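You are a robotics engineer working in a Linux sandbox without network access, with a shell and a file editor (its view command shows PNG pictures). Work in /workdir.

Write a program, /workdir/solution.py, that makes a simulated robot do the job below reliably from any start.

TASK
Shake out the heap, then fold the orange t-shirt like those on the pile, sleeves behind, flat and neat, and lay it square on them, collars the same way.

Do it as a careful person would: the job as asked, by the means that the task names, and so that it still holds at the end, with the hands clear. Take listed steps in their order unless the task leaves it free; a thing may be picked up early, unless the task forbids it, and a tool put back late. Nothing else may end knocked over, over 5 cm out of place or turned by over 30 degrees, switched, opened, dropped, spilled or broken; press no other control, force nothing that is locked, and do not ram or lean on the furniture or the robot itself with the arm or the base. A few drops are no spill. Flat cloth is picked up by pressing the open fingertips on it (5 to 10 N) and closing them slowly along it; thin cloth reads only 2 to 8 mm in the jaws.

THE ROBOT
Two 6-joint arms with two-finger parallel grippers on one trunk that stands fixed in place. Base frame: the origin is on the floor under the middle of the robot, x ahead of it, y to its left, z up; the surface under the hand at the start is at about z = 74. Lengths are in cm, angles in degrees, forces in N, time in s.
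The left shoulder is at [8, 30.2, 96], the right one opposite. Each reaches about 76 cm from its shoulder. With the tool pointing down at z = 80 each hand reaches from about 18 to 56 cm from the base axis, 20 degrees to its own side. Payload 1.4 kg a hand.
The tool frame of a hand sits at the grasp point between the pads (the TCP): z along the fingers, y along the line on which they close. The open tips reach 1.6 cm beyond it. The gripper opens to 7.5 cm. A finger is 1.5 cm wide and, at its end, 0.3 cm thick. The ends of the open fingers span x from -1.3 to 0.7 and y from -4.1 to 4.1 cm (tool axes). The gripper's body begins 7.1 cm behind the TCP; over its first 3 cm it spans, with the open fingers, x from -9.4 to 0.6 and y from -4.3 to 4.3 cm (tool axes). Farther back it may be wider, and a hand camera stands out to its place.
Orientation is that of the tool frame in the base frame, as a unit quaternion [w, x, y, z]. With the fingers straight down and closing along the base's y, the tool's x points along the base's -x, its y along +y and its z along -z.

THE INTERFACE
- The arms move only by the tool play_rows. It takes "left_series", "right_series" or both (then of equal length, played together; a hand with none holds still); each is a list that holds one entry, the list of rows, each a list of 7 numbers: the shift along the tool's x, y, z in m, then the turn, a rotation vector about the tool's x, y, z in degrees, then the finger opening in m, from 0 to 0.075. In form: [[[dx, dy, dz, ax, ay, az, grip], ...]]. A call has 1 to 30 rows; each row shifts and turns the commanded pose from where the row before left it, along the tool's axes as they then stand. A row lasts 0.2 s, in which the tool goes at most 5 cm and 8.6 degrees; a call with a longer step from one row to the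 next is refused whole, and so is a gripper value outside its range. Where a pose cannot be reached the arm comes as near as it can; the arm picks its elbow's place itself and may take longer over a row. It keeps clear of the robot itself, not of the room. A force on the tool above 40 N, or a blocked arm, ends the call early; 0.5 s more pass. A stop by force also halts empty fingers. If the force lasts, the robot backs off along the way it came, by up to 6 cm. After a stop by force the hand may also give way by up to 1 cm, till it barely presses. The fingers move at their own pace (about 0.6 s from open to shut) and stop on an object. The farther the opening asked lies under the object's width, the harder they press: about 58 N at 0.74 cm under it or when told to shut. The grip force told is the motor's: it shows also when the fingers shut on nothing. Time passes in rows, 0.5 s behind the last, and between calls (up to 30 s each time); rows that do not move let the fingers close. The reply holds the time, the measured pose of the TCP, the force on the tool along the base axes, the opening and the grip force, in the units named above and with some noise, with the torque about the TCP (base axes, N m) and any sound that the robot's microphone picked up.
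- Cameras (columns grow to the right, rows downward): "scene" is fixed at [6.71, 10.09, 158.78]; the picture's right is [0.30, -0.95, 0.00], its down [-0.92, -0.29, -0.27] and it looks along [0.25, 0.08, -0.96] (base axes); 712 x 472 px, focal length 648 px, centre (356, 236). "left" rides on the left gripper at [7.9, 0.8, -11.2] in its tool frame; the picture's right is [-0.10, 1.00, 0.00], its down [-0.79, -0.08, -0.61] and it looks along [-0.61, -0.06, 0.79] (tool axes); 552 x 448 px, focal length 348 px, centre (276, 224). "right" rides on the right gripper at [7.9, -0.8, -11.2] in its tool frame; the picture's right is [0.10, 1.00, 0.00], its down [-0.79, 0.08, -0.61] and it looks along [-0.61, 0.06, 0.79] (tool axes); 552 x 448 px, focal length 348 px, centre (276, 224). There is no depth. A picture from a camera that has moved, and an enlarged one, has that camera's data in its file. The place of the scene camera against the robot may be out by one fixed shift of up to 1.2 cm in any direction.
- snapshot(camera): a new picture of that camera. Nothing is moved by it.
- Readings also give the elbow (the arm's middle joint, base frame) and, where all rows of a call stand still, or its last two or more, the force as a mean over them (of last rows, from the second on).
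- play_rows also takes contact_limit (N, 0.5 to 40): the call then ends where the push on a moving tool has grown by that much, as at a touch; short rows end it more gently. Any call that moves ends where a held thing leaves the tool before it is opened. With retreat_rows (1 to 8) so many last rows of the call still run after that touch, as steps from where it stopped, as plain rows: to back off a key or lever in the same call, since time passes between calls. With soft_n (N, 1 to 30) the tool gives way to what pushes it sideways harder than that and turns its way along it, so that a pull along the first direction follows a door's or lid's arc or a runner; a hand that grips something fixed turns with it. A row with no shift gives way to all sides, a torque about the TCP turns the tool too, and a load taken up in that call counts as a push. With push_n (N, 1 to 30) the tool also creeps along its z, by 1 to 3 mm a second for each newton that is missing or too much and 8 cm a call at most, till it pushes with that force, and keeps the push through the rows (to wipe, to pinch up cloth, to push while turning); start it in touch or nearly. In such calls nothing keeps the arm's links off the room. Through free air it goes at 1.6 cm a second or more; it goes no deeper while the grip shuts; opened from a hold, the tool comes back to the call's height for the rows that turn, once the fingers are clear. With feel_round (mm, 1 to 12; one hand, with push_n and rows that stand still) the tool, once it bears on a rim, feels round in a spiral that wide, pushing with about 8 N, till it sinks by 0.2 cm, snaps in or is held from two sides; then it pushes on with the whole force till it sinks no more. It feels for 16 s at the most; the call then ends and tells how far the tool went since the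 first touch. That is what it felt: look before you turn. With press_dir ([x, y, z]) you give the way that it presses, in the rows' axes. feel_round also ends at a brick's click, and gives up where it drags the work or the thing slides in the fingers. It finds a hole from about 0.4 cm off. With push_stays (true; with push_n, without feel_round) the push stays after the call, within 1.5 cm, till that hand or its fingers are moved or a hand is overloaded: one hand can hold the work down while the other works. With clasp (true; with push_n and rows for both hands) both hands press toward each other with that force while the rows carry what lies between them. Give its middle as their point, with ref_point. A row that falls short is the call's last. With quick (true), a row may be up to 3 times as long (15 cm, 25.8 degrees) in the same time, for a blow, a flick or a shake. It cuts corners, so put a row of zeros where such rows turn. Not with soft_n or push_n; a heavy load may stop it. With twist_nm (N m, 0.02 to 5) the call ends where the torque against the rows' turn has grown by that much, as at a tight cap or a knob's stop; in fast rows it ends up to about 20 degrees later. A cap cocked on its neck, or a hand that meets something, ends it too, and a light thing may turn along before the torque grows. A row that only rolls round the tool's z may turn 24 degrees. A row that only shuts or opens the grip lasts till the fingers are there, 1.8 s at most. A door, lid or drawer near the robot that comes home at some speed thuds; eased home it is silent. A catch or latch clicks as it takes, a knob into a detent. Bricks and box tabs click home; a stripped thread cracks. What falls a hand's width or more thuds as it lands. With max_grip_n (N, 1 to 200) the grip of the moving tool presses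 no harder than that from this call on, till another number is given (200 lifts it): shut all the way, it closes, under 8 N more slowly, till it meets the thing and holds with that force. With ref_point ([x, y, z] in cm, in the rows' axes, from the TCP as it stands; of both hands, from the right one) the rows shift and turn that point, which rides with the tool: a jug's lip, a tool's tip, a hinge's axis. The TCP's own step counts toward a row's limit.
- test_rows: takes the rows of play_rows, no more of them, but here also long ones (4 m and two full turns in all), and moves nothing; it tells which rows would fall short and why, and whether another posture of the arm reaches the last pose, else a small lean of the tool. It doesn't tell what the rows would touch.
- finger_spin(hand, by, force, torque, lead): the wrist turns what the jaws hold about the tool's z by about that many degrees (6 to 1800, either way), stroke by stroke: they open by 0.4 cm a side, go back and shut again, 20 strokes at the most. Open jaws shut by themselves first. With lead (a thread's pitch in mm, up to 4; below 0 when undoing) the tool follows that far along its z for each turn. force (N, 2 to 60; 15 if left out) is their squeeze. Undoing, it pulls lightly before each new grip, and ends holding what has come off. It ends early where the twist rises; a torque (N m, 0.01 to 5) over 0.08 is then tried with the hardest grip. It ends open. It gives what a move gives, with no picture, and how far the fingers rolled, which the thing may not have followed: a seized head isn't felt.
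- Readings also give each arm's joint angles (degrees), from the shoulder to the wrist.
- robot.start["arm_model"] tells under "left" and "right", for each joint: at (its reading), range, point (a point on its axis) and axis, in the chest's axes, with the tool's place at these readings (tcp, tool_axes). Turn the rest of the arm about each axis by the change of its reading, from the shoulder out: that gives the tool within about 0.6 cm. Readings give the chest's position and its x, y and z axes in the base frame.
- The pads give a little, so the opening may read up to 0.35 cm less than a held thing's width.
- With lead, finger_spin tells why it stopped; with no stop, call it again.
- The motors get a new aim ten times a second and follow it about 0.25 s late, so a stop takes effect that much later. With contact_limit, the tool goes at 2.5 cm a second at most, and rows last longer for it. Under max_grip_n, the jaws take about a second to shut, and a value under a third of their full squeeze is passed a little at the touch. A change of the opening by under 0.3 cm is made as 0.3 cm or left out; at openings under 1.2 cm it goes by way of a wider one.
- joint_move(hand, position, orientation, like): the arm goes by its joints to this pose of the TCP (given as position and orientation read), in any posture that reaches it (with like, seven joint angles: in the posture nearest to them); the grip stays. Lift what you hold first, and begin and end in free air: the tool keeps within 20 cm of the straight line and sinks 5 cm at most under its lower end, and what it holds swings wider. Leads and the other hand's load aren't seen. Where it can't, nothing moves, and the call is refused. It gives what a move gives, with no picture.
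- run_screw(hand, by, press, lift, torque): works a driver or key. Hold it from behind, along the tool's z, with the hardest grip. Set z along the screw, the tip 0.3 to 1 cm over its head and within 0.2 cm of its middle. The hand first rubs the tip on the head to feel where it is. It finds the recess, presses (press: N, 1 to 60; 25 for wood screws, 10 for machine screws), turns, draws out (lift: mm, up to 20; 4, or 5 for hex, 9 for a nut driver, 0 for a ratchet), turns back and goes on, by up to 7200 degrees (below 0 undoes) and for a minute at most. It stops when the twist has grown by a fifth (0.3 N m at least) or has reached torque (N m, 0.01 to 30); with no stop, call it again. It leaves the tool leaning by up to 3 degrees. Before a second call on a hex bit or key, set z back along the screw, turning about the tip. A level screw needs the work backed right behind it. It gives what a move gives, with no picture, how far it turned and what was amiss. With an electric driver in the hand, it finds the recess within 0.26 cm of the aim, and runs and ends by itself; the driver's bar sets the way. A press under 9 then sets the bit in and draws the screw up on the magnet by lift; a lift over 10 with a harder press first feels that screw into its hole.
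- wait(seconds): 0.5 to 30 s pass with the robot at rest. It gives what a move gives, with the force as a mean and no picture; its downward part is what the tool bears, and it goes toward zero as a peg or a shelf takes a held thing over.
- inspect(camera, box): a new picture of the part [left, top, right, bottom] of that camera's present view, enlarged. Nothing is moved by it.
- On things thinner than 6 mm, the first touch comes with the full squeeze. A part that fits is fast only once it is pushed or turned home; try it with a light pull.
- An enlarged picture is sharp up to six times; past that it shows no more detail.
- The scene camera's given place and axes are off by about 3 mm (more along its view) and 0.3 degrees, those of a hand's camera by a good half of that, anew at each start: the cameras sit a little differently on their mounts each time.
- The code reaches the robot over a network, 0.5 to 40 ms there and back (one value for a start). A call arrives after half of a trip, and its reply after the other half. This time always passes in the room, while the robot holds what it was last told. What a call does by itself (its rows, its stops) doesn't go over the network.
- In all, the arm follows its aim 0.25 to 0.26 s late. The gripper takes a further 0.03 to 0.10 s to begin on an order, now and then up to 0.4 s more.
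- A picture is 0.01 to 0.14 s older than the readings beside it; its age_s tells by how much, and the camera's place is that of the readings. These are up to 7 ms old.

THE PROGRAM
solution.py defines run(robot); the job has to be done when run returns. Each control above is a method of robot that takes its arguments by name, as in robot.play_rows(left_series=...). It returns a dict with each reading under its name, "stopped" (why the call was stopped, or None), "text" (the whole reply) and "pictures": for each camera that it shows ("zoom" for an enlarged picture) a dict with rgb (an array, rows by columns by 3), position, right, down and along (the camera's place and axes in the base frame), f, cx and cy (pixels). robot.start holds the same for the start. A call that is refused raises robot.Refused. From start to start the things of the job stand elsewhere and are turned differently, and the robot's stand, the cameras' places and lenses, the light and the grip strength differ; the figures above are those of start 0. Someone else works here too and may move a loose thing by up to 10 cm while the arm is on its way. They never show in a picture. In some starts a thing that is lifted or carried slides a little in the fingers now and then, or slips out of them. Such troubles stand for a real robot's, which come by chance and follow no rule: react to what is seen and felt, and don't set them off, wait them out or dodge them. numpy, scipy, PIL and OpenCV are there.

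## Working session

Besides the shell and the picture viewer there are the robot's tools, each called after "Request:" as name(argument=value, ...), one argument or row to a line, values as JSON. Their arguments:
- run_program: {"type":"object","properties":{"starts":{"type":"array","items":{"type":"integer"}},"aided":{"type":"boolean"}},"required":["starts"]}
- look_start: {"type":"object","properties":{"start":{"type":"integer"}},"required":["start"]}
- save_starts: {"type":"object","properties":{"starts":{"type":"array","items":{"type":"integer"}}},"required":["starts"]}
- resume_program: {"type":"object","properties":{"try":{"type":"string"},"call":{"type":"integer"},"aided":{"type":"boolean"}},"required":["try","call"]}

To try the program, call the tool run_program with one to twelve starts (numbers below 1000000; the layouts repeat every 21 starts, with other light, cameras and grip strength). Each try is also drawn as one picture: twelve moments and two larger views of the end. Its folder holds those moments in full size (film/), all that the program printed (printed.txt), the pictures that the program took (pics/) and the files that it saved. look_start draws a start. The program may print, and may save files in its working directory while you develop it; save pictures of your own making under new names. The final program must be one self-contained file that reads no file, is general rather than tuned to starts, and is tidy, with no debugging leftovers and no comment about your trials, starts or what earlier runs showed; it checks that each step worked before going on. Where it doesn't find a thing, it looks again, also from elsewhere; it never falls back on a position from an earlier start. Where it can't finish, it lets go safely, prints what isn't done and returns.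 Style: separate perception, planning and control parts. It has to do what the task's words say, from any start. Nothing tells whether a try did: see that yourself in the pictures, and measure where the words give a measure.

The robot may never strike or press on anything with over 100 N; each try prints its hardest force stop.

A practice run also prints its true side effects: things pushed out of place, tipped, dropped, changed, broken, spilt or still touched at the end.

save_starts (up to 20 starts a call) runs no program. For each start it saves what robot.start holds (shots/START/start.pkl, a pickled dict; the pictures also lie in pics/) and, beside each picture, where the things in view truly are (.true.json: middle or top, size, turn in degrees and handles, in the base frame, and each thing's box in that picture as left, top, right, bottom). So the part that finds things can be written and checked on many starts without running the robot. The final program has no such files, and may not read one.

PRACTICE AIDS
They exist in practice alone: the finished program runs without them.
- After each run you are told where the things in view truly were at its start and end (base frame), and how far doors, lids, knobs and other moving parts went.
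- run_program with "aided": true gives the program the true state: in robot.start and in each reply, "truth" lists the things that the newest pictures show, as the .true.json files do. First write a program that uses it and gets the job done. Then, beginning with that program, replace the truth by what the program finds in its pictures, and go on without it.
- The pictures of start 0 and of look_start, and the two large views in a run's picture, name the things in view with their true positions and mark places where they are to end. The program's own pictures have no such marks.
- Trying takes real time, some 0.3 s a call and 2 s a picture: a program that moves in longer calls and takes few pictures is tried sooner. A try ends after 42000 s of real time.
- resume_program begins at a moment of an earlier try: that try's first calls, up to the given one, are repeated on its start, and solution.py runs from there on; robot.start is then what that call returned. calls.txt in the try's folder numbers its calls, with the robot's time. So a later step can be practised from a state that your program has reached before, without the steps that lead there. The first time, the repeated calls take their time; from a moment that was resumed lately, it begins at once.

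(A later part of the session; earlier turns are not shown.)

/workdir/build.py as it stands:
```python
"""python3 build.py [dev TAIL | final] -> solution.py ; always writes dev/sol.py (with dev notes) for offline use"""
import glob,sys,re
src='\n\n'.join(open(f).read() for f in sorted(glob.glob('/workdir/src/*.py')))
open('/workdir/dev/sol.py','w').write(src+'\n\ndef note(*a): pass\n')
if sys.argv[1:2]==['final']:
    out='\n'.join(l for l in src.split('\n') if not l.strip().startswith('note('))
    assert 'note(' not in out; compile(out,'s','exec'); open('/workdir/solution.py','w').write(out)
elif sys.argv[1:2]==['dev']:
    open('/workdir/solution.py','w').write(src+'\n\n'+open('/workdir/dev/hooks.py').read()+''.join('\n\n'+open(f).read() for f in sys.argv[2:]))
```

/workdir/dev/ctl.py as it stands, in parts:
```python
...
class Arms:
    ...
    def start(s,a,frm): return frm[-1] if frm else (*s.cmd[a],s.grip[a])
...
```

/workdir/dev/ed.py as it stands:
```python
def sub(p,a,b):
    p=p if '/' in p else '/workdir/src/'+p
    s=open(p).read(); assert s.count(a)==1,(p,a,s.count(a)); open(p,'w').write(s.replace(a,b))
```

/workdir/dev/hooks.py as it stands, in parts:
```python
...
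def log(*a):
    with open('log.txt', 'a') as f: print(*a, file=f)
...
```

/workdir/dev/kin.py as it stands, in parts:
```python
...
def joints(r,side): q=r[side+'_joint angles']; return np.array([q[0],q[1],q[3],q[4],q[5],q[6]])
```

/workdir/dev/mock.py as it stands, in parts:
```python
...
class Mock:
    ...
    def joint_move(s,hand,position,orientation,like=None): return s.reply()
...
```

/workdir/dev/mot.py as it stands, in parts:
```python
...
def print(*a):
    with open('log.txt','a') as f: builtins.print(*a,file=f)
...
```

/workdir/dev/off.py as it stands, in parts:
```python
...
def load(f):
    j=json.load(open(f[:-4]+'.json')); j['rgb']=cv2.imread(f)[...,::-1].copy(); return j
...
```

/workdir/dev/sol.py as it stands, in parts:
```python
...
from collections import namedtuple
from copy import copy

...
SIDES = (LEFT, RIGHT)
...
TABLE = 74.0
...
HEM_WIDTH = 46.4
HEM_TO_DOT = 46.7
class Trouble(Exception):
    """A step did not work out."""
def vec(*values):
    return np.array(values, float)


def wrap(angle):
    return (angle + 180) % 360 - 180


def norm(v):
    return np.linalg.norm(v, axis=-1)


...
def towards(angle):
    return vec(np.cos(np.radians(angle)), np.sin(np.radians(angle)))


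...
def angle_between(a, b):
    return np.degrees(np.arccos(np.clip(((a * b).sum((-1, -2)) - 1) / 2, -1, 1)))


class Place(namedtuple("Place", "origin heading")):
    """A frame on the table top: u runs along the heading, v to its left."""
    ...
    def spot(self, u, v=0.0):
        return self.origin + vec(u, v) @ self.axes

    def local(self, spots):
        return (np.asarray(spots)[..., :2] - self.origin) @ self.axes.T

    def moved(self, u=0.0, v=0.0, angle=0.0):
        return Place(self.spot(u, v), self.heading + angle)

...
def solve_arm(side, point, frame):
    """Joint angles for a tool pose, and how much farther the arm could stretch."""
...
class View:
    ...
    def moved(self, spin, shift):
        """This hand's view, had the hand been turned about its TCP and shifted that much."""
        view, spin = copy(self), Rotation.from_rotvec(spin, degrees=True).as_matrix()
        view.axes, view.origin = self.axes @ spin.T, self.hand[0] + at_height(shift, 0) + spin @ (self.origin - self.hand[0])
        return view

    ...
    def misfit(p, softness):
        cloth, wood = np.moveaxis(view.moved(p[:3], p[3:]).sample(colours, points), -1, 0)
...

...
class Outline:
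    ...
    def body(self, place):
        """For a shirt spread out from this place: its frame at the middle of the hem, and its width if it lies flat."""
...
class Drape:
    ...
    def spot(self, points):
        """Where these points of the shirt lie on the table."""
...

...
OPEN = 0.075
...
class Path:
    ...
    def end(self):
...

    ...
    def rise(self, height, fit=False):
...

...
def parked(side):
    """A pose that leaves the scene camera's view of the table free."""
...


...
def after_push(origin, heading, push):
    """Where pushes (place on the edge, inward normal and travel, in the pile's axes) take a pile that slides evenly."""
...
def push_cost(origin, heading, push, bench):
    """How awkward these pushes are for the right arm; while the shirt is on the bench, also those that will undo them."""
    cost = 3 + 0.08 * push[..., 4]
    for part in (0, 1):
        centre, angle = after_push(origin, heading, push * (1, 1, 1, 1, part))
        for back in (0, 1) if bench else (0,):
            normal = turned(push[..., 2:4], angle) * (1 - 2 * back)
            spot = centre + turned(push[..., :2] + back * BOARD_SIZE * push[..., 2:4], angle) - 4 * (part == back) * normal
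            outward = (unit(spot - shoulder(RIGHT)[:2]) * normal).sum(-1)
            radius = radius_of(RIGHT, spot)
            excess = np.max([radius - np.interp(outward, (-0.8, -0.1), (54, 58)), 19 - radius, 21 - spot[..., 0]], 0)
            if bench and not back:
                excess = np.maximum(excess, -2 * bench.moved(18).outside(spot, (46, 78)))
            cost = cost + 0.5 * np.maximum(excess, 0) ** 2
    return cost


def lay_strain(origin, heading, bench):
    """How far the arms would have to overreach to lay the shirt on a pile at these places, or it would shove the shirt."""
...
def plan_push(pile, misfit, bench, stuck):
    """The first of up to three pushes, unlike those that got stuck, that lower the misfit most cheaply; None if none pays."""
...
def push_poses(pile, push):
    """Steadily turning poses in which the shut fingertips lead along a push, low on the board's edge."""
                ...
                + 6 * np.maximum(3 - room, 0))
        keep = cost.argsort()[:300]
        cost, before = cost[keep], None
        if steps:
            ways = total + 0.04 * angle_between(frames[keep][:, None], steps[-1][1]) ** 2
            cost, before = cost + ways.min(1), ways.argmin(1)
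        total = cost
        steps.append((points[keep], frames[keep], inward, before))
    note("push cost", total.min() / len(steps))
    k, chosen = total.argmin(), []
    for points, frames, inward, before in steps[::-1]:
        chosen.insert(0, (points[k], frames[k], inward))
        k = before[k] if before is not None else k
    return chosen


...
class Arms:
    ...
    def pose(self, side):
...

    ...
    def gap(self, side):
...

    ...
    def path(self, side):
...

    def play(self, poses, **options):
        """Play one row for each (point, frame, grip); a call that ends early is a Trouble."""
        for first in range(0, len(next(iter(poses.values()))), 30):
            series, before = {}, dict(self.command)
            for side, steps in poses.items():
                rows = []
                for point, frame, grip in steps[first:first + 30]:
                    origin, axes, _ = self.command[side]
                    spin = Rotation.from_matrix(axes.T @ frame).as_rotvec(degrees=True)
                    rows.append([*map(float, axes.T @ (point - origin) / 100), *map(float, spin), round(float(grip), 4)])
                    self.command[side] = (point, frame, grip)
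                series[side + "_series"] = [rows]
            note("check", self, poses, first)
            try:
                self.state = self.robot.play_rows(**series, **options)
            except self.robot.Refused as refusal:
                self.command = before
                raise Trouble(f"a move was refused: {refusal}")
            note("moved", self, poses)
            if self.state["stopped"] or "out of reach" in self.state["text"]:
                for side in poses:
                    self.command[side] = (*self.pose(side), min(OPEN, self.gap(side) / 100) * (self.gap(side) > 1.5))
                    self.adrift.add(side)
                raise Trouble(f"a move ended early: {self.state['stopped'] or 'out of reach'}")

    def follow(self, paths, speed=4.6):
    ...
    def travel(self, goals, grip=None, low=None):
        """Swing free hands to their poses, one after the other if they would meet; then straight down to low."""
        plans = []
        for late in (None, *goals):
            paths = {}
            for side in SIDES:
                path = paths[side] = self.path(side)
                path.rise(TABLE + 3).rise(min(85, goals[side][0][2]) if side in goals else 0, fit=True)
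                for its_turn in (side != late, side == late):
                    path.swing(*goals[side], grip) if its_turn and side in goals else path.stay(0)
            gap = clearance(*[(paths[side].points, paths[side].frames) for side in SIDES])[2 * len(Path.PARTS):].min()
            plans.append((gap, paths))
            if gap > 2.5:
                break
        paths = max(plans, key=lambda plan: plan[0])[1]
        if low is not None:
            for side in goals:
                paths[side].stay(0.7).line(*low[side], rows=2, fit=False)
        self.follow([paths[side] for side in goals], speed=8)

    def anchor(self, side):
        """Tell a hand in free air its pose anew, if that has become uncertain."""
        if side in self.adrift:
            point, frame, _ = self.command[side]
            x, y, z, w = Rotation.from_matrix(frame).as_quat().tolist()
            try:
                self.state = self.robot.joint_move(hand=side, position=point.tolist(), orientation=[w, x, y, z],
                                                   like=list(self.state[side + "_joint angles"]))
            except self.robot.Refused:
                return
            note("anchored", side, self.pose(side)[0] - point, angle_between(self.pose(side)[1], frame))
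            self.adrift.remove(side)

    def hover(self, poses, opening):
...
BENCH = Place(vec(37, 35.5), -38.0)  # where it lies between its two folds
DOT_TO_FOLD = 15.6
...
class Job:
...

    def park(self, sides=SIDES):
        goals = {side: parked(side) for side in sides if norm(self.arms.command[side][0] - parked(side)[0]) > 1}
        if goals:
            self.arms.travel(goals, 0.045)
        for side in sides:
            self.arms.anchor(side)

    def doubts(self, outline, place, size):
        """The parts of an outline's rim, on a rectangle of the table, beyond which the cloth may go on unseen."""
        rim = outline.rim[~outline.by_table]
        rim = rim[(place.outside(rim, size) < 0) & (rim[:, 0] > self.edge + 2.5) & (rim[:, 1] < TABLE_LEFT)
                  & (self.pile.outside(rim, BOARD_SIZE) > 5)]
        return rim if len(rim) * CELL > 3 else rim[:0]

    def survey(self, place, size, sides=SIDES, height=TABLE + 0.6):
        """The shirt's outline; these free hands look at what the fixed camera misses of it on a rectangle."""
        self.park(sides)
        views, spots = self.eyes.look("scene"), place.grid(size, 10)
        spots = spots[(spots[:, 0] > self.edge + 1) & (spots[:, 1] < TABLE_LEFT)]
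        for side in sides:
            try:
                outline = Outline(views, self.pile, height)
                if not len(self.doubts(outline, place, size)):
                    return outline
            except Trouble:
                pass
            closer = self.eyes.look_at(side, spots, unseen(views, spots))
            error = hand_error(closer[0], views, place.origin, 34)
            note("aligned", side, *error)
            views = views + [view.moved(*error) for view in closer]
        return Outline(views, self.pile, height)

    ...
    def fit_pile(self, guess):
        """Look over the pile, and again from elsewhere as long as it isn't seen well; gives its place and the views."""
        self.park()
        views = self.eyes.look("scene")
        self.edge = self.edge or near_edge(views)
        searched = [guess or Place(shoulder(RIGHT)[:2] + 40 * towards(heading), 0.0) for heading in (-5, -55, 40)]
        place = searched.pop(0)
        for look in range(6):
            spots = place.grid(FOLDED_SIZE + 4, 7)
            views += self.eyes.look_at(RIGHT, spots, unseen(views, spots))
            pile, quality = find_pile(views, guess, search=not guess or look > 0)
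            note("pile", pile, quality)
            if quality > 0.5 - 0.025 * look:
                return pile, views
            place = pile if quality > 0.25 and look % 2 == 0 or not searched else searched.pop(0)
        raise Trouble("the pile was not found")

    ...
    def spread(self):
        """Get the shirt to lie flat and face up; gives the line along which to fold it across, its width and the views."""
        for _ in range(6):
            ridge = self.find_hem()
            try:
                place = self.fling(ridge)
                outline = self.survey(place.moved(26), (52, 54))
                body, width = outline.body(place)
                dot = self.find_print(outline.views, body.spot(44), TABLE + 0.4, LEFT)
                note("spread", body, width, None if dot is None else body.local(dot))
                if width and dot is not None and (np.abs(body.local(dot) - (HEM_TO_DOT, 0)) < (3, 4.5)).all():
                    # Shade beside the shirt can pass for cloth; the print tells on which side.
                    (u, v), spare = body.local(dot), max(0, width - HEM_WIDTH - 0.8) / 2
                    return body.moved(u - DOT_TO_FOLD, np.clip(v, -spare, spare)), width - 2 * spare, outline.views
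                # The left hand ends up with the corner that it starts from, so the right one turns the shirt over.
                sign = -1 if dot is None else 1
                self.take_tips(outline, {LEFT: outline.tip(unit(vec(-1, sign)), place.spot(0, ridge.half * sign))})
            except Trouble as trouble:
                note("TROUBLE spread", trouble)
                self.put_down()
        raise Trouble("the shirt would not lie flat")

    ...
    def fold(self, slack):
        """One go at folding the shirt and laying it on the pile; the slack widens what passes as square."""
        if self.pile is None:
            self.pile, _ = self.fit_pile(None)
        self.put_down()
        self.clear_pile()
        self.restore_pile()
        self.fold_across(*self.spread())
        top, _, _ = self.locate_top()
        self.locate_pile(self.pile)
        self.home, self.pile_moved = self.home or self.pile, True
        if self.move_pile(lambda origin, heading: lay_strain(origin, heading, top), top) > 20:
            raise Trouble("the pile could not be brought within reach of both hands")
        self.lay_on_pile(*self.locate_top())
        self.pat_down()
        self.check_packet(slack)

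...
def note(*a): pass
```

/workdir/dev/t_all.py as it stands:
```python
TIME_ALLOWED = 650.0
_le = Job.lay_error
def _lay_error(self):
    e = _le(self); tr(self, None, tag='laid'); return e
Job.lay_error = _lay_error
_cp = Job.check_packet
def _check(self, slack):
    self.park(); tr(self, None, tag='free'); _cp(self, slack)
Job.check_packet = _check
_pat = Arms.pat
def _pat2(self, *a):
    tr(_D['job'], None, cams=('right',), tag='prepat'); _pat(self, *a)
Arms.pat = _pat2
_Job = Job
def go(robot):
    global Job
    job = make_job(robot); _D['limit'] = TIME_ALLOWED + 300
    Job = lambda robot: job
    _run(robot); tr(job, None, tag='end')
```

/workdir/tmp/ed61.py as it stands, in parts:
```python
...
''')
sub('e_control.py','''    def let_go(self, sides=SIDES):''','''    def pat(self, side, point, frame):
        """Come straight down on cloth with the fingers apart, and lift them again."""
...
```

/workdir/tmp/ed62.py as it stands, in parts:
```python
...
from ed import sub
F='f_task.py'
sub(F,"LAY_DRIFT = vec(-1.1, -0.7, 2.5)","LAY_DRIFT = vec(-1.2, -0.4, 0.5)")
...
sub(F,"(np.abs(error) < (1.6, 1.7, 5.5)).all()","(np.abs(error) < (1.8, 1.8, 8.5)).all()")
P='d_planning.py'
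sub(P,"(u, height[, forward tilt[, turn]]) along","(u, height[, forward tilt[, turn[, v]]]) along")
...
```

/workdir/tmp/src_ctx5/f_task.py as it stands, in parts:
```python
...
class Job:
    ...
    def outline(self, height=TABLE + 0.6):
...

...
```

View /workdir/tmp/m.png

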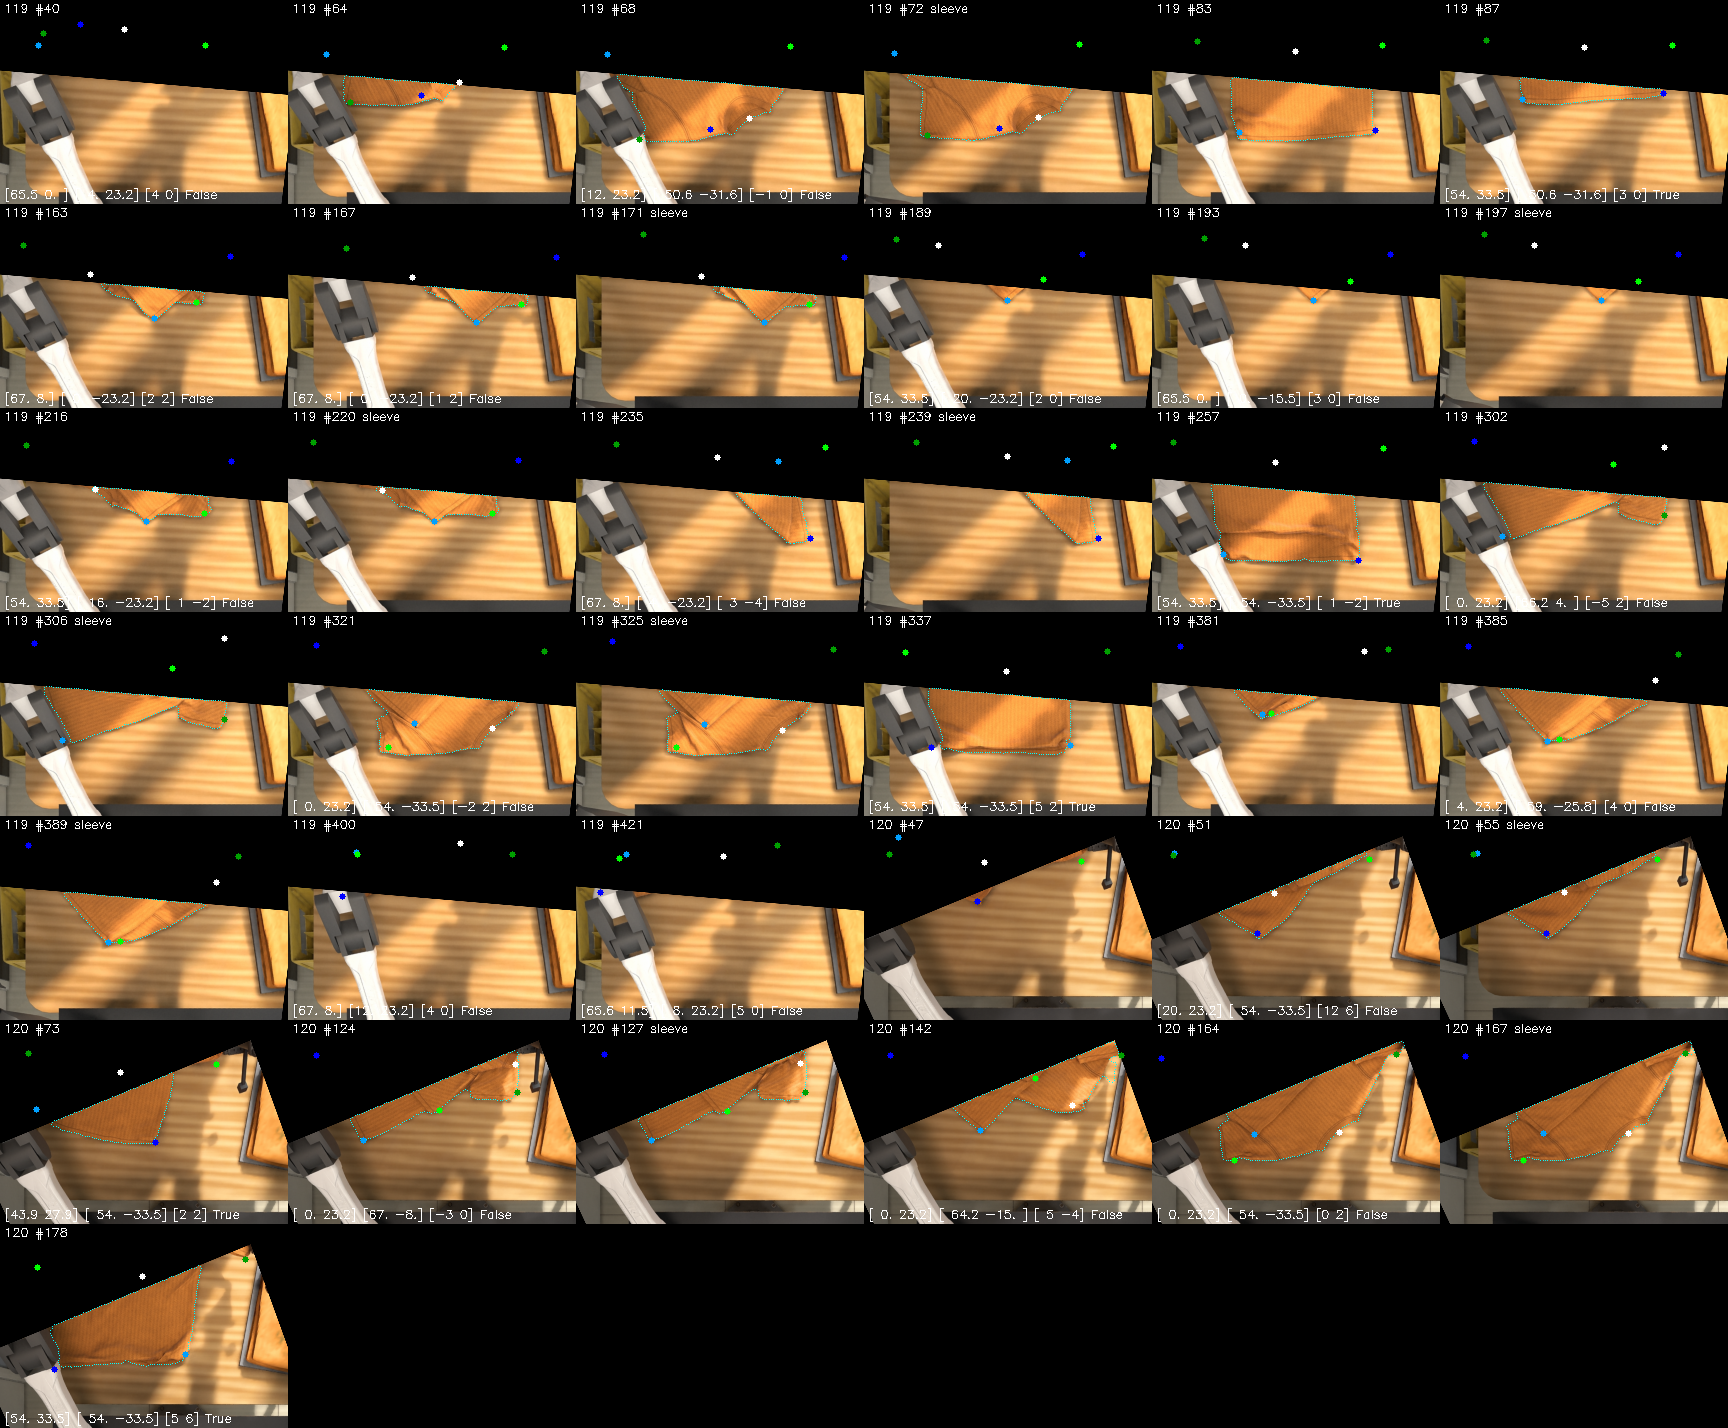

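```bash
cd /workdir; grep -n -E "push \[|pile \(|top dot|TROUBLE" runs/058_start118/log.txt | cut -c1-200; n=$(grep -n "TROUBLE push" runs/058_start118/log.txt | head -1 | cut -d: -f1); sed -n "$((n-12)),$((n+14))p" runs/058_start118/log.txt | cut -c1-420; grep -n -E "push \[|pile \(|top dot|TROUBLE" runs/058_start115/log.txt | cut -c1-200
```

```text
8:   pile (43.3,-31.2,8.9) 0.81
137:   pile (43.2,-31.3,8.7) 0.83
139:   top dot [-2.4  0.8]
140:   push [-15.  -15.5   0.    1.   19. ] (44.5,-18.3,-17.4) 0.33
166:   pile (40.0,-15.5,-21.1) 0.78
168:   top dot [-0.9 -0.2]
227:   pile (39.6,-16.2,-19.6) 0.84
229:   top dot [-1.   0.7]
230:   push [-19.    2.9   1.    0.    3.5] (45.0,-17.6,-21.1) 109.74
235:   TROUBLE push a move ended early: out of reach
#155 see scene T [[45.9, -17.4, 80.1], [46.0, -26.0, 79.9], [46.3, -18.7, 79.7], [39.7, -18.3, 79.0]] neck [56.5, -21.0, 79.1] open 0.32 top 82.8
#156 see scene(zoom)
#157 [travel<look_at<fit_pile] 4s t=238.4 | r [ 32.1 -24.3 109.3] e[-0.3  0.3  0.3] 3d F[3 1 3] g0.0
#158 see right T [[45.9, -17.4, 80.1], [46.0, -26.0, 79.9], [46.3, -18.7, 79.7], [39.7, -18.3, 79.0]] neck [56.5, -21.0, 79.1] open 0.32 top 82.8 P78 [41.6, -17.3] -19.0 P76 [41.2, -16.6] -21.0 P74 [41.5, -17.0] -20.0
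   pile (39.6,-16.2,-19.6) 0.84
   dot 1.04 [ 38.8 -15.3  81.9]
   top dot [-1.   0.7]
   push [-19.    2.9   1.    0.    3.5] (45.0,-17.6,-21.1) 109.74
   push cost 32.73
WARN reach travel<_feel_table<push_pile right [20.4 -5.3 80. ] 7 -4.2
#159 [travel<_feel_table<push_pile] 3s t=241.1 | r [20.  -5.2 83.4] e[-0.4  0.   3.4] 1d F[ 0 -1  1] g0.0
    ! right hand out of reach, approached as far as the arm can: row 7 (row 7: the arm would meet the robot's body; short by 2.7 cm and 1.0 degrees)
   TROUBLE push a move ended early: out of reach
WARN reach travel<park<fit_pile right [20.  -5.2 84.1] 7 -4.4
#160 [travel<park<fit_pile] 1s t=241.8 | r [20.1 -5.2 83.4] e[  1.9  47.8 -16.6] 141d F[0 0 0] g0.0
    ! right hand out of reach, approached as far as the arm can: row 1 (row 1: the arm would meet the robot's body; short by 0.1 cm and 14.0 degrees)
#161 [travel<park<fit_pile] 1s t=242.6 | r [20.1 -5.2 83.4] e[  1.9  47.8 -16.6] 141d F[0 0 1] g0.0
    ! right hand out of reach, approached as far as the arm can: row 1 (row 1: the arm would meet the robot's body; short by 0.1 cm and 15.0 degrees)
#162 [travel<park<tidy_up] 1s t=243.4 | r [20.1 -5.2 83.4] e[  1.9  47.8 -16.6] 141d F[0 0 2] g0.0
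    ! right hand out of reach, approached as far as the arm can: row 1 (row 1: the arm would meet the robot's body; short by 0.1 cm and 16.0 degrees)
#163 see scene T [[45.9, -17.4, 80.1], [46.0, -26.0, 79.9], [46.3, -18.7, 79.7], [39.7, -18.3, 79.0]] neck [56.5, -21.0, 79.1] open 0.32 top 82.8 P76 [41.2, -16.6] -21.0 P78 [41.6, -17.3] -19.0 P74 [41.5, -17.0] -20.0
   LOCAL end own [[4.1, 1.3], [7.0, -6.8], [4.9, 0.2], [-1.5, -1.6], [15.3, 1.4]] box [[13.9, -12.1], [13.8, 13.2], [-20.8, 15.2], [-17.1, -14.0]] 0.32 82.8
6:   pile (57.4,-26.1,18.9) 0.81
79:   TROUBLE hem the hem does not lie straight
266:   pile (57.5,-26.1,18.4) 0.82
268:   top dot [-2.7  0.1]
269:   push [-11.2 -15.5   0.    1.   17. ] (55.9,-13.2,-2.4) 16.44
293:   pile (57.0,-13.8,-5.1) 0.77
295:   top dot [-2.6 -0.3]
296:   TROUBLE job the pile could not be brought within reach of both hands
302:   pile (57.1,-13.9,-4.6) 0.79
304:   top dot [-2.6 -0.2]
305:   push [-11.2  15.5   0.   -1.   15. ] (58.2,-25.4,13.8) 0.59
327:   pile (58.6,-24.6,13.0) 0.74
329:   top dot [-2.8 -0.2]
```

```bash
cd /workdir; for d in runs/*_start{10,31,52,73,94}; do [ -f $d/log.txt ] && grep -q "push \[" $d/log.txt && { echo == $d; grep -E "push \[|pile \(|TROUBLE|push cost|laid" $d/log.txt | cut -c1-200; }; done; cat runs/05*/log.txt | grep "push cost" | awk '{print int($3)}' | sort -n | uniq -c | tr '\n' ';'; cat tmp/feas.py
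```

```text
== runs/037_start31
   pile (58.9,-26.1,18.6) 0.71
   push [-16.  -15.5   0.    1.   21. ] (58.3,-14.0,-12.6) 11.21
   push cost 5.98
   pile (58.7,-12.9,-10.3) 0.75
   push [-16.   15.5   0.   -1.   21. ] (59.9,-25.0,20.9) 1.42
   push cost 9.36
   pile (59.0,-24.2,21.0) 0.66
   push [ 4.  15.5  0.  -1.   2. ] (59.7,-26.0,19.8) 0.43
   push cost 6.05
   pile (59.3,-24.7,20.7) 0.66
== runs/052_start94
   pile (58.9,-27.2,18.6) 0.59
   pile (59.1,-27.1,18.8) 0.61
   push [-15.  -15.5   0.    1.   19. ] (57.1,-15.3,-7.3) 19.68
   push cost 6.44
   pile (56.2,-15.7,-5.8) 0.63
   push [-15.  -15.5   0.    1.    3.5] (56.3,-13.4,-10.6) 18.17
   push cost 5.36
   pile (56.4,-14.1,-9.1) 0.68
   LOCAL laid own [[7.1, 6.4], [4.4, -9.2], [2.2, 0.4], [-2.9, 0.4], [12.2, 1.6]] box [[12.2, -14.0], [9.0, 15.5], [-21.9, 12.7], [-19.9, -13.6]] 0.3 84.0
   laid [-3.6 -1.8  8.5]
   LOCAL laid own [[9.1, 7.2], [6.7, -8.5], [6.1, 1.4], [-3.5, 2.8], [15.2, 1.3]] box [[13.4, -14.3], [13.4, 15.5], [-16.3, 19.9], [-18.4, -10.2]] 0.31 84.4
   laid [-0.1 -0.  -2.5]
   pile (56.1,-13.8,-8.0) 0.76
TROUBLE job the shirt does not lie square on the pile
   pile (56.1,-13.9,-7.8) 0.75
   push [-15.   15.5   0.   -1.   21. ] (57.6,-27.3,21.1) 0.53
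   push cost 7.97
   pile (58.3,-27.0,16.2) 0.55
     21 5;     17 6;      6 7;      1 8;      5 10;      1 11;      1 12;      1 32;import sys; sys.path.insert(0,'/workdir/dev')
from off import *
pile=Place(vec(48,-20),-20.)
for dh in (-5,0,5):
  for du in (-3,-1.5,0):
    row=''
    for dv in range(-4,6):
        top=BENCH.moved(du,dv,dh); r=''
        for side, closing, slack in ((LEFT, 90, 25), (RIGHT, 100, 8)):
            try: c=pinch_options(side,Pinch(top.spot(SIDE_LINE[side], -14.3), 0, top.heading + closing, slack, top.heading),pile)[2][0]; r+='%3.0f'%c
            except Trouble: r+='  X'
        row+=r+' |'
    print(dh,du,row)
```

```bash
cd /workdir; cat > tmp/pc1.py <<'E'
import sys; sys.path.insert(0,'/workdir/dev')
import sol
from off import *
C=[]
sol.note=lambda k,*a: C.append(a[0]) if k=='push cost' else None
def cost(spot,direction):
    pile=Place(spot+19*towards(direction),direction); push_poses(pile,vec(-19,0,1,0,3.5)); return C[-1]
print('near: contact x by direction')
for y in (-5,-18,-40):
  for d in (0,-25,45,90,-90): print(y,d,[f'{x}:{cost(vec(x,y),d):.0f}' for x in (21,23,25,27,29)])
print('far: radius')
for d in (70,90,110,130,-90,-120): print(d,[f'{r}:{cost(vec(6+r,-30),d):.0f}' for r in (54,56,58,60,62,64,66)])
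E
python3 tmp/pc1.py
```

```text
near: contact x by direction
-5 0 ['21:71', '23:64', '25:47', '27:30', '29:16']
-5 -25 ['21:65', '23:47', '25:30', '27:20', '29:12']
-5 45 ['21:51', '23:32', '25:16', '27:13', '29:10']
-5 90 ['21:11', '23:8', '25:7', '27:6', '29:6']
-5 -90 ['21:13', '23:5', '25:4', '27:4', '29:4']
-18 0 ['21:77', '23:65', '25:47', '27:30', '29:16']
-18 -25 ['21:64', '23:46', '25:28', '27:20', '29:12']
-18 45 ['21:44', '23:32', '25:16', '27:11', '29:8']
-18 90 ['21:11', '23:6', '25:5', '27:5', '29:5']
-18 -90 ['21:8', '23:5', '25:4', '27:4', '29:4']
-40 0 ['21:54', '23:37', '25:31', '27:24', '29:15']
-40 -25 ['21:64', '23:47', '25:28', '27:20', '29:12']
-40 45 ['21:21', '23:9', '25:7', '27:7', '29:5']
-40 90 ['21:8', '23:5', '25:4', '27:4', '29:4']
-40 -90 ['21:9', '23:6', '25:5', '27:5', '29:4']
far: radius
70 ['54:4', '56:5', '58:6', '60:6', '62:6', '64:7', '66:7']
90 ['54:6', '56:6', '58:6', '60:7', '62:7', '64:7', '66:8']
110 ['54:6', '56:7', '58:8', '60:8', '62:12', '64:13', '66:17']
130 ['54:9', '56:12', '58:15', '60:20', '62:28', '64:35', '66:43']
-90 ['54:6', '56:6', '58:6', '60:7', '62:7', '64:7', '66:8']
-120 ['54:7', '56:8', '58:10', '60:13', '62:18', '64:22', '66:31']
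```

```bash
cd /workdir; cat > tmp/pc2.py <<'E'
import sys,re; sys.path.insert(0,'/workdir/dev')
from off import *
for f in sorted(glob.glob('/workdir/runs/05[248]_start*/log.txt')):
    last=None; pend=None
    for l in open(f):
        m=re.search(r'P74 \[(.*?), (.*?)\] (\S+)',l) or re.search(r'P7[68] \[(.*?), (.*?)\] (\S+)',l)
        if m:
            last=Place(vec(float(m[1]),float(m[2])),float(m[3]))
            if pend:
                b,p=pend; e=Place(*after_push(b.origin,b.heading,p)); print(f[14:26],p,'moved',e.origin-b.origin,round(e.heading-b.heading),'err',last.origin-e.origin,round(last.heading-e.heading),'end',last.origin,last.heading); pend=None
        m=re.search(r'push \[(.*?)\]',l)
        if m: pend=(last,vec(*map(float,m[1].split())))
E
python3 tmp/pc2.py
```

```text
052_start100 [-15.  -15.5   0.    1.   25. ] moved [-0.5 15.8] -34 err [-0.4 -0.5] 0 end [ 48.8 -15.6] -15.0
052_start100 [-15.   15.5   0.   -1.   25. ] moved [  0.6 -15.7] 34 err [ 0.4 -0.9] 2 end [ 49.8 -32.2] 21.0
052_start88/ [-15.  -15.5   0.    1.   17. ] moved [5.  9.6] -23 err [-1.   0.5] 1 end [ 51.4 -25.9] -38.0
052_start88/ [-15.   15.5   0.   -1.   17. ] moved [-4.8 -9.7] 23 err [ 1.  -0.9] 0 end [ 47.6 -36.5] -15.0
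052_start89/ [-15.  -15.5   0.    1.   21. ] moved [ 0.6 13.3] -29 err [-0.4 -0.9] 2 end [ 46.4 -19.1] -15.0
052_start89/ [-11.2  15.5   0.   -1.   17. ] moved [ -1.  -12.8] 21 err [2.5 1.7] 1 end [ 47.9 -30.2] 7.0
052_start90/ [-15.  -15.5   0.    1.   17. ] moved [ 4. 10.] -23 err [-0.4  0.7] 1 end [ 54.5 -24.1] -32.0
052_start90/ [-15.   15.5   0.   -1.   17. ] moved [ -3.8 -10.1] 23 err [-0.2 -0.8] 0 end [ 50.5 -35. ] -9.0
052_start93/ [-15.  -15.5   0.    1.   13. ] moved [4.  7.3] -18 err [-0.3 -0.3] 2 end [ 53.1 -28.1] -36.0
052_start93/ [-11.2  15.5   0.   -1.   13. ] moved [-4.6 -8.7] 16 err [ 1.  -0.2] 1 end [ 49.5 -37. ] -19.0
052_start94/ [-15.  -15.5   0.    1.   19. ] moved [-1.2 12. ] -26 err [-1.5 -0.6] 1 end [ 55.9 -14.9] -6.0
052_start94/ [-15.  -15.5   0.    1.    3.5] moved [0.3 2.2] -5 err [-0.2 -0.8] 2 end [ 56.  -13.5] -9.0
052_start94/ [-15.   15.5   0.   -1.   21. ] moved [  1.3 -13.2] 29 err [ 1.5 -0.3] 2 end [ 58.8 -27. ] 22.0
052_start97/ [-15.  -15.5   0.    1.   19. ] moved [ 0.9 12. ] -26 err [-0.7 -4.6] 12 end [ 43.4 -24.3] -5.0
052_start97/ [-15.   15.5   0.   -1.   17. ] moved [  1.3 -10.7] 23 err [-1.8  3.2] -10 end [ 42.9 -31.8] 8.0
054_start101 [-11.2 -15.5   0.    1.   19. ] moved [ 4.1 13.8] -23 err [-0.4  0.2] 0 end [ 47.3 -21.8] -28.0
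054_start101 [-7.5 15.5  0.  -1.  17. ] moved [ -5.1 -14. ] 16 err [2.5 1.7] 2 end [ 44.7 -34.1] -10.0
054_start102 [ -7.5 -15.5   0.    1.   23. ] moved [-0.4 20. ] -22 err [ 0.3 -0.9] -3 end [ 39.3 -17.3] -13.0
054_start102 [-11.2  15.5   0.   -1.   25. ] moved [  0.7 -18.8] 31 err [0.3 0.8] 1 end [ 40.3 -35.3] 19.0
054_start103 [-15.  -15.5   0.    1.   25. ] moved [-1.6 15.7] -34 err [-0.7  0.3] 2 end [ 43.6 -15.4] -9.0
054_start103 [-15.   15.5   0.   -1.   27. ] moved [  2.8 -16.7] 37 err [-1.6  0.7] -4 end [ 44.8 -31.4] 24.0
054_start107 [-15.  -15.5   0.    1.   19. ] moved [ 3.9 11.4] -26 err [-1.5 -0.5] -1 end [ 52.3 -25. ] -33.0
054_start107 [-15.   15.5   0.   -1.   17. ] moved [ -3.9 -10.1] 23 err [2.9 4.7] -10 end [ 51.3 -30.4] -20.0
054_start107 [-15.   15.5   0.   -1.    9. ] moved [-1.4 -5.6] 12 err [0.4 0.1] 1 end [ 50.3 -35.9] -7.0
054_start109 [-15.  -15.5   0.    1.   17. ] moved [5.  9.6] -23 err [-0.1 -0.5] 2 end [ 52.3 -27. ] -37.0
054_start109 [-15.   15.5   0.   -1.   15. ] moved [-4.3 -8.5] 21 err [ 0.6 -1. ] 0 end [ 48.6 -36.5] -16.0
054_start110 [-11.2 -15.5   0.    1.   19. ] moved [-0.1 14.4] -23 err [ 0.6 -0.5] -1 end [ 46.7 -17.6] -12.0
054_start110 [-11.2  15.5   0.   -1.   19. ] moved [ -0.1 -14.4] 23 err [1.8 2.4] -2 end [ 48.4 -29.6] 9.0
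054_start111 [-15.  -15.5   0.    1.   15. ] moved [3.3 9. ] -21 err [-1.4  1. ] 0 end [ 52.8 -24.8] -31.0
054_start111 [-15.   15.5   0.   -1.   15. ] moved [-3.4 -8.9] 21 err [-0.8  0.5] 0 end [ 48.6 -33.2] -10.0
058_start113 [-15.  -15.5   0.    1.   19. ] moved [ 1.9 11.9] -26 err [0.3 0.4] 1 end [ 44.8 -20.3] -21.0
058_start113 [-15.   15.5   0.   -1.   19. ] moved [ -1.7 -11.9] 26 err [-0.3  0.1] -1 end [ 42.8 -32.1] 4.0
058_start115 [-11.2 -15.5   0.    1.   17. ] moved [-1.9 12.7] -21 err [ 1.6 -0.4] -2 end [ 58.3 -14. ] -4.0
058_start115 [-11.2  15.5   0.   -1.   15. ] moved [  1.  -11.3] 18 err [0.4 0.3] 1 end [ 59.7 -25. ] 15.0
058_start116 [-15.  -15.5   0.    1.   15. ] moved [3.2 9. ] -21 err [-0.5  0.4] 1 end [ 46.3 -23.8] -29.0
058_start116 [-15.   15.5   0.   -1.   15. ] moved [-3.1 -9. ] 21 err [ 1.2 -0.4] 1 end [ 44.4 -33.2] -7.0
058_start118 [-15.  -15.5   0.    1.   19. ] moved [ 0.9 12. ] -26 err [-2.6  2.7] -3 end [ 41.5 -17. ] -20.0
058_start118 [-19.    2.9   1.    0.    3.5] moved [ 3.2 -1.2] -1 err [-3.2  1.2] 1 end [ 41.5 -17. ] -20.0
058_start121 [-15.  -15.5   0.    1.   23. ] moved [-0.8 14.5] -32 err [ 0.7 -0.1] 0 end [ 49.6 -16.6] -13.0
058_start121 [-15.   15.5   0.   -1.   21. ] moved [  0.3 -13.3] 29 err [ 1.1 -0.4] 0 end [ 51.  -30.3] 16.0
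058_start122 [-15.  -15.5   0.    1.   19. ] moved [ 3.7 11.5] -26 err [-0.5 -0.8] 4 end [ 46.8 -25.1] -27.0
058_start122 [-11.2  15.5   0.   -1.   15. ] moved [ -3.7 -10.8] 18 err [-0.   0.1] 0 end [ 43.  -35.7] -10.0
058_start123 [11.2 15.5  0.  -1.   7. ] moved [ 0.7 -5.3] -9 err [-0.1  0.8] 1 end [ 40.  -40.9] 4.0
058_start123 [-11.2 -15.5   0.    1.   27. ] moved [ 4.4 19.8] -33 err [-0.1 -0.8] -2 end [ 44.3 -21.9] -31.0
058_start123 [-15.   15.5   0.   -1.   23. ] moved [ -3.8 -14. ] 32 err [-0.4  0.1] -3 end [ 40.1 -35.8] -2.0
058_start124 [-15.  -15.5   0.    1.   23. ] moved [-1.8 14.4] -32 err [-1.1  1.5] 1 end [ 43.  -15.5] -8.0
058_start124 [-15.   15.5   0.   -1.   25. ] moved [  2.5 -15.6] 34 err [0.8 1.3] 0 end [ 46.3 -29.8] 26.0
058_start125 [-15.  -15.5   0.    1.   19. ] moved [ 4.5 11.2] -26 err [-1.6  0.5] 1 end [ 50.5 -22.9] -34.0
058_start125 [-15.   15.5   0.   -1.   19. ] moved [ -4.3 -11.3] 26 err [-0.3 -0.4] -1 end [ 45.9 -34.6] -9.0
```

```bash
cd /workdir; cat > tmp/ed64.py <<'E'
import sys; sys.path.insert(0,'/workdir/dev')
from ed import sub
sub('d_planning.py','''            excess = np.max([radius - np.interp(outward, (-0.8, -0.1), (54, 58)), 19 - radius, 21 - spot[..., 0]], 0)
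''','''            nearest = 21 + 4 * np.maximum(normal[..., 0], 0) ** 2  # the hand leans back from the way that it pushes
            excess = np.max([radius - np.interp(outward, (-0.8, -0.1), (54, 61)), 19 - radius, 2 * (nearest - spot[..., 0])], 0)
''')
sub('d_planning.py','''    note("push cost", total.min() / len(steps))
''','''    note("push cost", total.min() / len(steps))
    if total.min() > 20 * len(steps):
        raise Trouble("the hand cannot get at the board there")
''')
sub('e_control.py','''                path.rise(TABLE + 3).rise(min(85, goals[side][0][2]) if side in goals else 0, fit=True)
''','''                path.rise(min(92, path.end[2] + 5) if side in self.adrift and side in goals else TABLE + 3)
                path.rise(min(85, goals[side][0][2]) if side in goals else 0, fit=True)
''')
sub('e_control.py','''    def anchor(self, side):
        """Tell a hand in free air its pose anew, if that has become uncertain."""
        if side in self.adrift:
            point, frame, _ = self.command[side]
            x, y, z, w = Rotation.from_matrix(frame).as_quat().tolist()
            try:
                self.state = self.robot.joint_move(hand=side, position=point.tolist(), orientation=[w, x, y, z],
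                                                   like=list(self.state[side + "_joint angles"]))
            except self.robot.Refused:
                return
            note("anchored", side, self.pose(side)[0] - point, angle_between(self.pose(side)[1], frame))
            self.adrift.remove(side)
''','''    def park(self, sides=SIDES):
        """Take free hands out of the way; one whose pose has become uncertain is told it anew, by its joints."""
        goals = {side: parked(side) for side in sides if norm(self.command[side][0] - parked(side)[0]) > 1}
        if goals:
            with suppress(Trouble):
                self.travel(goals, 0.045)
        for side in sides:
            point, frame = parked(side)
            if side in self.adrift:
                x, y, z, w = Rotation.from_matrix(frame).as_quat().tolist()
                like = np.insert(solve_arm(side, point, frame)[0], 2, 0).tolist()
                with suppress(self.robot.Refused):
                    self.state = self.robot.joint_move(hand=side, position=point.tolist(), orientation=[w, x, y, z], like=like)
                    self.command[side] = (point, frame, self.command[side][2])
                    self.adrift.remove(side)
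                    note("anchored", side, self.pose(side)[0] - point, angle_between(self.pose(side)[1], frame))
                    self._check_move([side])
            if norm(self.pose(side)[0] - point) > 6:
                raise Trouble("an arm could not be taken out of the way")
''')
sub('e_control.py','''            if self.state["stopped"] or "out of reach" in self.state["text"]:
                for side in poses:
                    self.command[side] = (*self.pose(side), min(OPEN, self.gap(side) / 100) * (self.gap(side) > 1.5))
                    self.adrift.add(side)
                raise Trouble(f"a move ended early: {self.state['stopped'] or 'out of reach'}")
''','''            self._check_move(poses)
''')
sub('e_control.py','''    def play(self, poses, **options):
        """Play one row for each (point, frame, grip); a call that ends early is a Trouble."""
''','''    def _check_move(self, sides):
        """A move that has ended early is a Trouble; the hands then go on from where they are."""
        if self.state["stopped"] or "out of reach" in self.state["text"]:
            for side in sides:
                self.command[side] = (*self.pose(side), min(OPEN, self.gap(side) / 100) * (self.gap(side) > 1.5))
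                self.adrift.add(side)
            raise Trouble(f"a move ended early: {self.state['stopped'] or 'out of reach'}")

    def play(self, poses, **options):
        """Play one row for each (point, frame, grip)."""
''')
sub('a_head.py','from copy import copy','from contextlib import suppress\nfrom copy import copy')
sub('f_task.py','''    def park(self, sides=SIDES):
        goals = {side: parked(side) for side in sides if norm(self.arms.command[side][0] - parked(side)[0]) > 1}
        if goals:
            self.arms.travel(goals, 0.045)
        for side in sides:
            self.arms.anchor(side)

''','')
s=open('/workdir/src/f_task.py').read().replace('self.park','self.arms.park'); open('/workdir/src/f_task.py','w').write(s)
sub('f_task.py','lay_strain(origin, heading, top), top) > 20:','lay_strain(origin, heading, top), top) > 35:')
sub('f_task.py','''                if width and dot is not None and (np.abs(body.local(dot) - (HEM_TO_DOT, 0)) < (3, 4.5)).all():
                    # Shade beside the shirt can pass for cloth; the print tells on which side.
                    (u, v), spare = body.local(dot), max(0, width - HEM_WIDTH - 0.8) / 2
                    return body.moved(u - DOT_TO_FOLD, np.clip(v, -spare, spare)), width - 2 * spare, outline.views
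''','''                if width and dot is not None and (np.abs(body.local(dot) - (HEM_TO_DOT, 0)) < (5, 4.5)).all():
                    # Shade beside the shirt can pass for cloth; the print tells on which side.
                    (u, v), spare = body.local(dot), max(0, width - HEM_WIDTH - 0.8) / 2
                    line = body.moved(min(u, HEM_TO_DOT + 0.6) - DOT_TO_FOLD, np.clip(v, -spare, spare))
                    return line, width - 2 * spare, outline.views
''')
sub('/workdir/dev/t_all.py','self.park()','self.arms.park()')
E
python3 tmp/ed64.py; python3 build.py; cat > tmp/pc3.py <<'E'
import sys; sys.path.insert(0,'/workdir/dev')
import sol
from off import *
L=[(47,-39.5,-17),(46,-34,11),(50,-36,-5),(50,-30,17),(47.5,-36,-14),(46,-32,13),(51,-35,-8),(41,-32,2),(43,-33,5),(49,-35,-19),(59,-26,20),(44,-33.5,-8),(20,-63,-62),(43,-32,11),(43,-34,9),(49,-33,-9),(50,-31,20),(44,-36,-4),(40,-37,13),(46,-32,24),(48,-35,-10)]
C=[]
sol.note=lambda k,*a: C.append(a[0]) if k=='push cost' else None
def go(p,misfit,bench):
    s=''
    for _ in range(5):
        q=plan_push(p,misfit,bench,[])
        if q is None: break
        try: push_poses(p,q)
        except Trouble: s+='!'
        p=Place(*after_push(p.origin,p.heading,q)); s+=f' {q.round().astype(int).tolist()}c{C[-1]:.0f}'
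    return p,s+f' -> {p.origin} {p.heading:.0f} m{misfit(*p):.1f}'
if __name__=='__main__':
  for k,(x,y,h) in enumerate(L):
    home=Place(vec(x,y),float(h)); top=BENCH.moved(-1.8)
    p,a=go(home,lambda o,h:lay_strain(o,h,top),top)
    p,b=go(p,lambda o,hh:(norm(o-home.origin)/1.3)**2+(wrap(hh-home.heading)/8.5)**2,None)
    print(k,a,'|',b)
  for side in SIDES: print(np.insert(solve_arm(side,*parked(side))[0],2,0))
  st=pickle.load(open('/workdir/shots/3/start.pkl','rb'))
  for side in SIDES:
    w,x,y,z=st[side+'_orientation']; print(st[side+'_joint angles'],np.insert(solve_arm(side,vec(*st[side+'_position']),Rotation.from_quat([x,y,z,w]).as_matrix())[0],2,0))
E
python3 tmp/pc3.py
```

```text
0  [-15, -16, 0, 1, 19]c6 -> [ 53.  -29.1] -43 m0.8 |  [-15, 16, 0, -1, 19]c14 -> [ 47.  -39.5] -17 m0.0
1  [-15, -16, 0, 1, 23]c6 -> [ 47.2 -19.5] -21 m0.2 |  [-15, 16, 0, -1, 23]c7 -> [ 46. -34.] 11 m0.0
2  [-15, -16, 0, 1, 19]c6 -> [ 53.7 -24.5] -31 m2.8 |  [-15, 16, 0, -1, 19]c11 -> [ 50. -36.] -5 m0.0
3  [-15, -16, 0, 1, 21]c6 -> [ 49.4 -16.7] -12 m3.7 |  [-15, 16, 0, -1, 21]c7 -> [ 50. -30.] 17 m0.0
4  [-15, -16, 0, 1, 17]c6 -> [ 52.2 -26.3] -37 m0.2 |  [-15, 16, 0, -1, 17]c12 -> [ 47.5 -36. ] -14 m0.0
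5  [-15, -16, 0, 1, 21]c6 -> [ 46.3 -18.7] -16 m1.5 |  [-15, 16, 0, -1, 21]c6 -> [ 46. -32.] 13 m0.0
6  [-15, -16, 0, 1, 17]c6 -> [ 54.6 -24.8] -31 m2.8 |  [-15, 16, 0, -1, 17]c11 -> [ 51. -35.] -8 m0.0
7  [-11, -16, 0, 1, 17]c5 -> [ 42.9 -19.3] -19 m1.1 |  [-11, 16, 0, -1, 17]c6 -> [ 41. -32.] 2 m0.0
8  [-15, -16, 0, 1, 19]c6 -> [ 44.7 -21.1] -21 m0.1 |  [-15, 16, 0, -1, 19]c7 -> [ 43. -33.] 5 m0.0
9  [-15, -16, 0, 1, 13]c5 -> [ 52.9 -27.7] -37 m1.9 |  [-15, 16, 0, -1, 13]c12 -> [ 49. -35.] -19 m0.0
10  [-15, -16, 0, 1, 19]c6 -> [ 57.5 -14. ] -6 m16.8 |  [-15, 16, 0, -1, 19]c8 -> [ 59. -26.] 20 m0.0
11  [-11, -16, 0, 1, 15]c5 -> [ 47.4 -22.7] -26 m0.1 |  [-11, 16, 0, -1, 15]c8 -> [ 44.  -33.5] -8 m0.0
12  -> [ 20. -63.] -62 m385.3 |  -> [ 20. -63.] -62 m0.0
13  [-15, -16, 0, 1, 21]c6 -> [ 43.8 -18.7] -18 m0.3 |  [-15, 16, 0, -1, 21]c7 -> [ 43. -32.] 11 m0.0
14  [-15, -16, 0, 1, 21]c6 -> [ 44.3 -20.8] -20 m0.3 |  [-15, 16, 0, -1, 21]c6 -> [ 43. -34.] 9 m0.0
15  [-15, -16, 0, 1, 15]c6 -> [ 52.2 -24. ] -30 m2.5 |  [-15, 16, 0, -1, 15]c10 -> [ 49. -33.] -9 m0.0
16  [-15, -16, 0, 1, 23]c6 -> [ 48.9 -16.5] -12 m4.3 |  [-15, 16, 0, -1, 23]c7 -> [ 50. -31.] 20 m0.0
17  [-15, -16, 0, 1, 19]c6 -> [ 47.5 -24.5] -30 m0.1 |  [-15, 16, 0, -1, 19]c8 -> [ 44. -36.] -4 m0.0
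18  [11, 16, 0, -1, 7]c5 [-11, -16, 0, 1, 27]c6 -> [ 45.  -22.5] -29 m0.2 |  [-15, 16, 0, -1, 23]c8 -> [ 41.8 -36.6] 3 m3.4
19  [-15, -16, 0, 1, 25]c6 -> [ 44.1 -16.4] -10 m1.2 |  [-15, 16, 0, -1, 25]c6 -> [ 46. -32.] 24 m0.0
20  [-15, -16, 0, 1, 19]c6 -> [ 52.7 -23.9] -36 m1.0 |  [-15, 16, 0, -1, 19]c13 -> [ 48. -35.] -10 m0.0
[-62.    7.1   0.   92.5  80.4  90.   -0. ]
[-62.    7.1   0.   92.5  80.4  90.   -0. ]
[-26.8, 11.7, 0.0, 89.0, 79.1, 89.9, -26.1] [-26.9  11.7   0.   89.   79.1  89.9 -26.2]
[-0.3, 26.9, 0.0, 92.8, 60.5, 90.4, -0.6] [-0.3 27.   0.  92.7 60.6 90.3 -0.7]
```

```bash
cd /workdir; sed -i 's/total.min() > 20 \* len(steps)/total.min() > 28 * len(steps)/' src/d_planning.py; python3 build.py; python3 build.py dev dev/t_all.py; cat dev/dry.sh; for k in 3 18 10; do bash dev/dry.sh $k /workdir/tmp/fake4.py 2>&1 | grep -vE "^#[0-9]+ (see|\[)|^   (step|hover|dot|aligned|knit|sag)" | cut -c1-170 | tail -32; done
```

```text
#!/bin/bash
mkdir -p /workdir/tmp/dry; cd /workdir/tmp/dry; rm -f log.txt; python3 /workdir/dev/mock.py "$@" 2>&1 | tail -8; grep -A12 CRASH log.txt; grep -E "WARN|TROUBLE" log.txt | head -12; grep ' t=' log.txt | tail -1 | cut -c1-60
WARN clearance let_go<lay_on_pile<fold 1.4
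```

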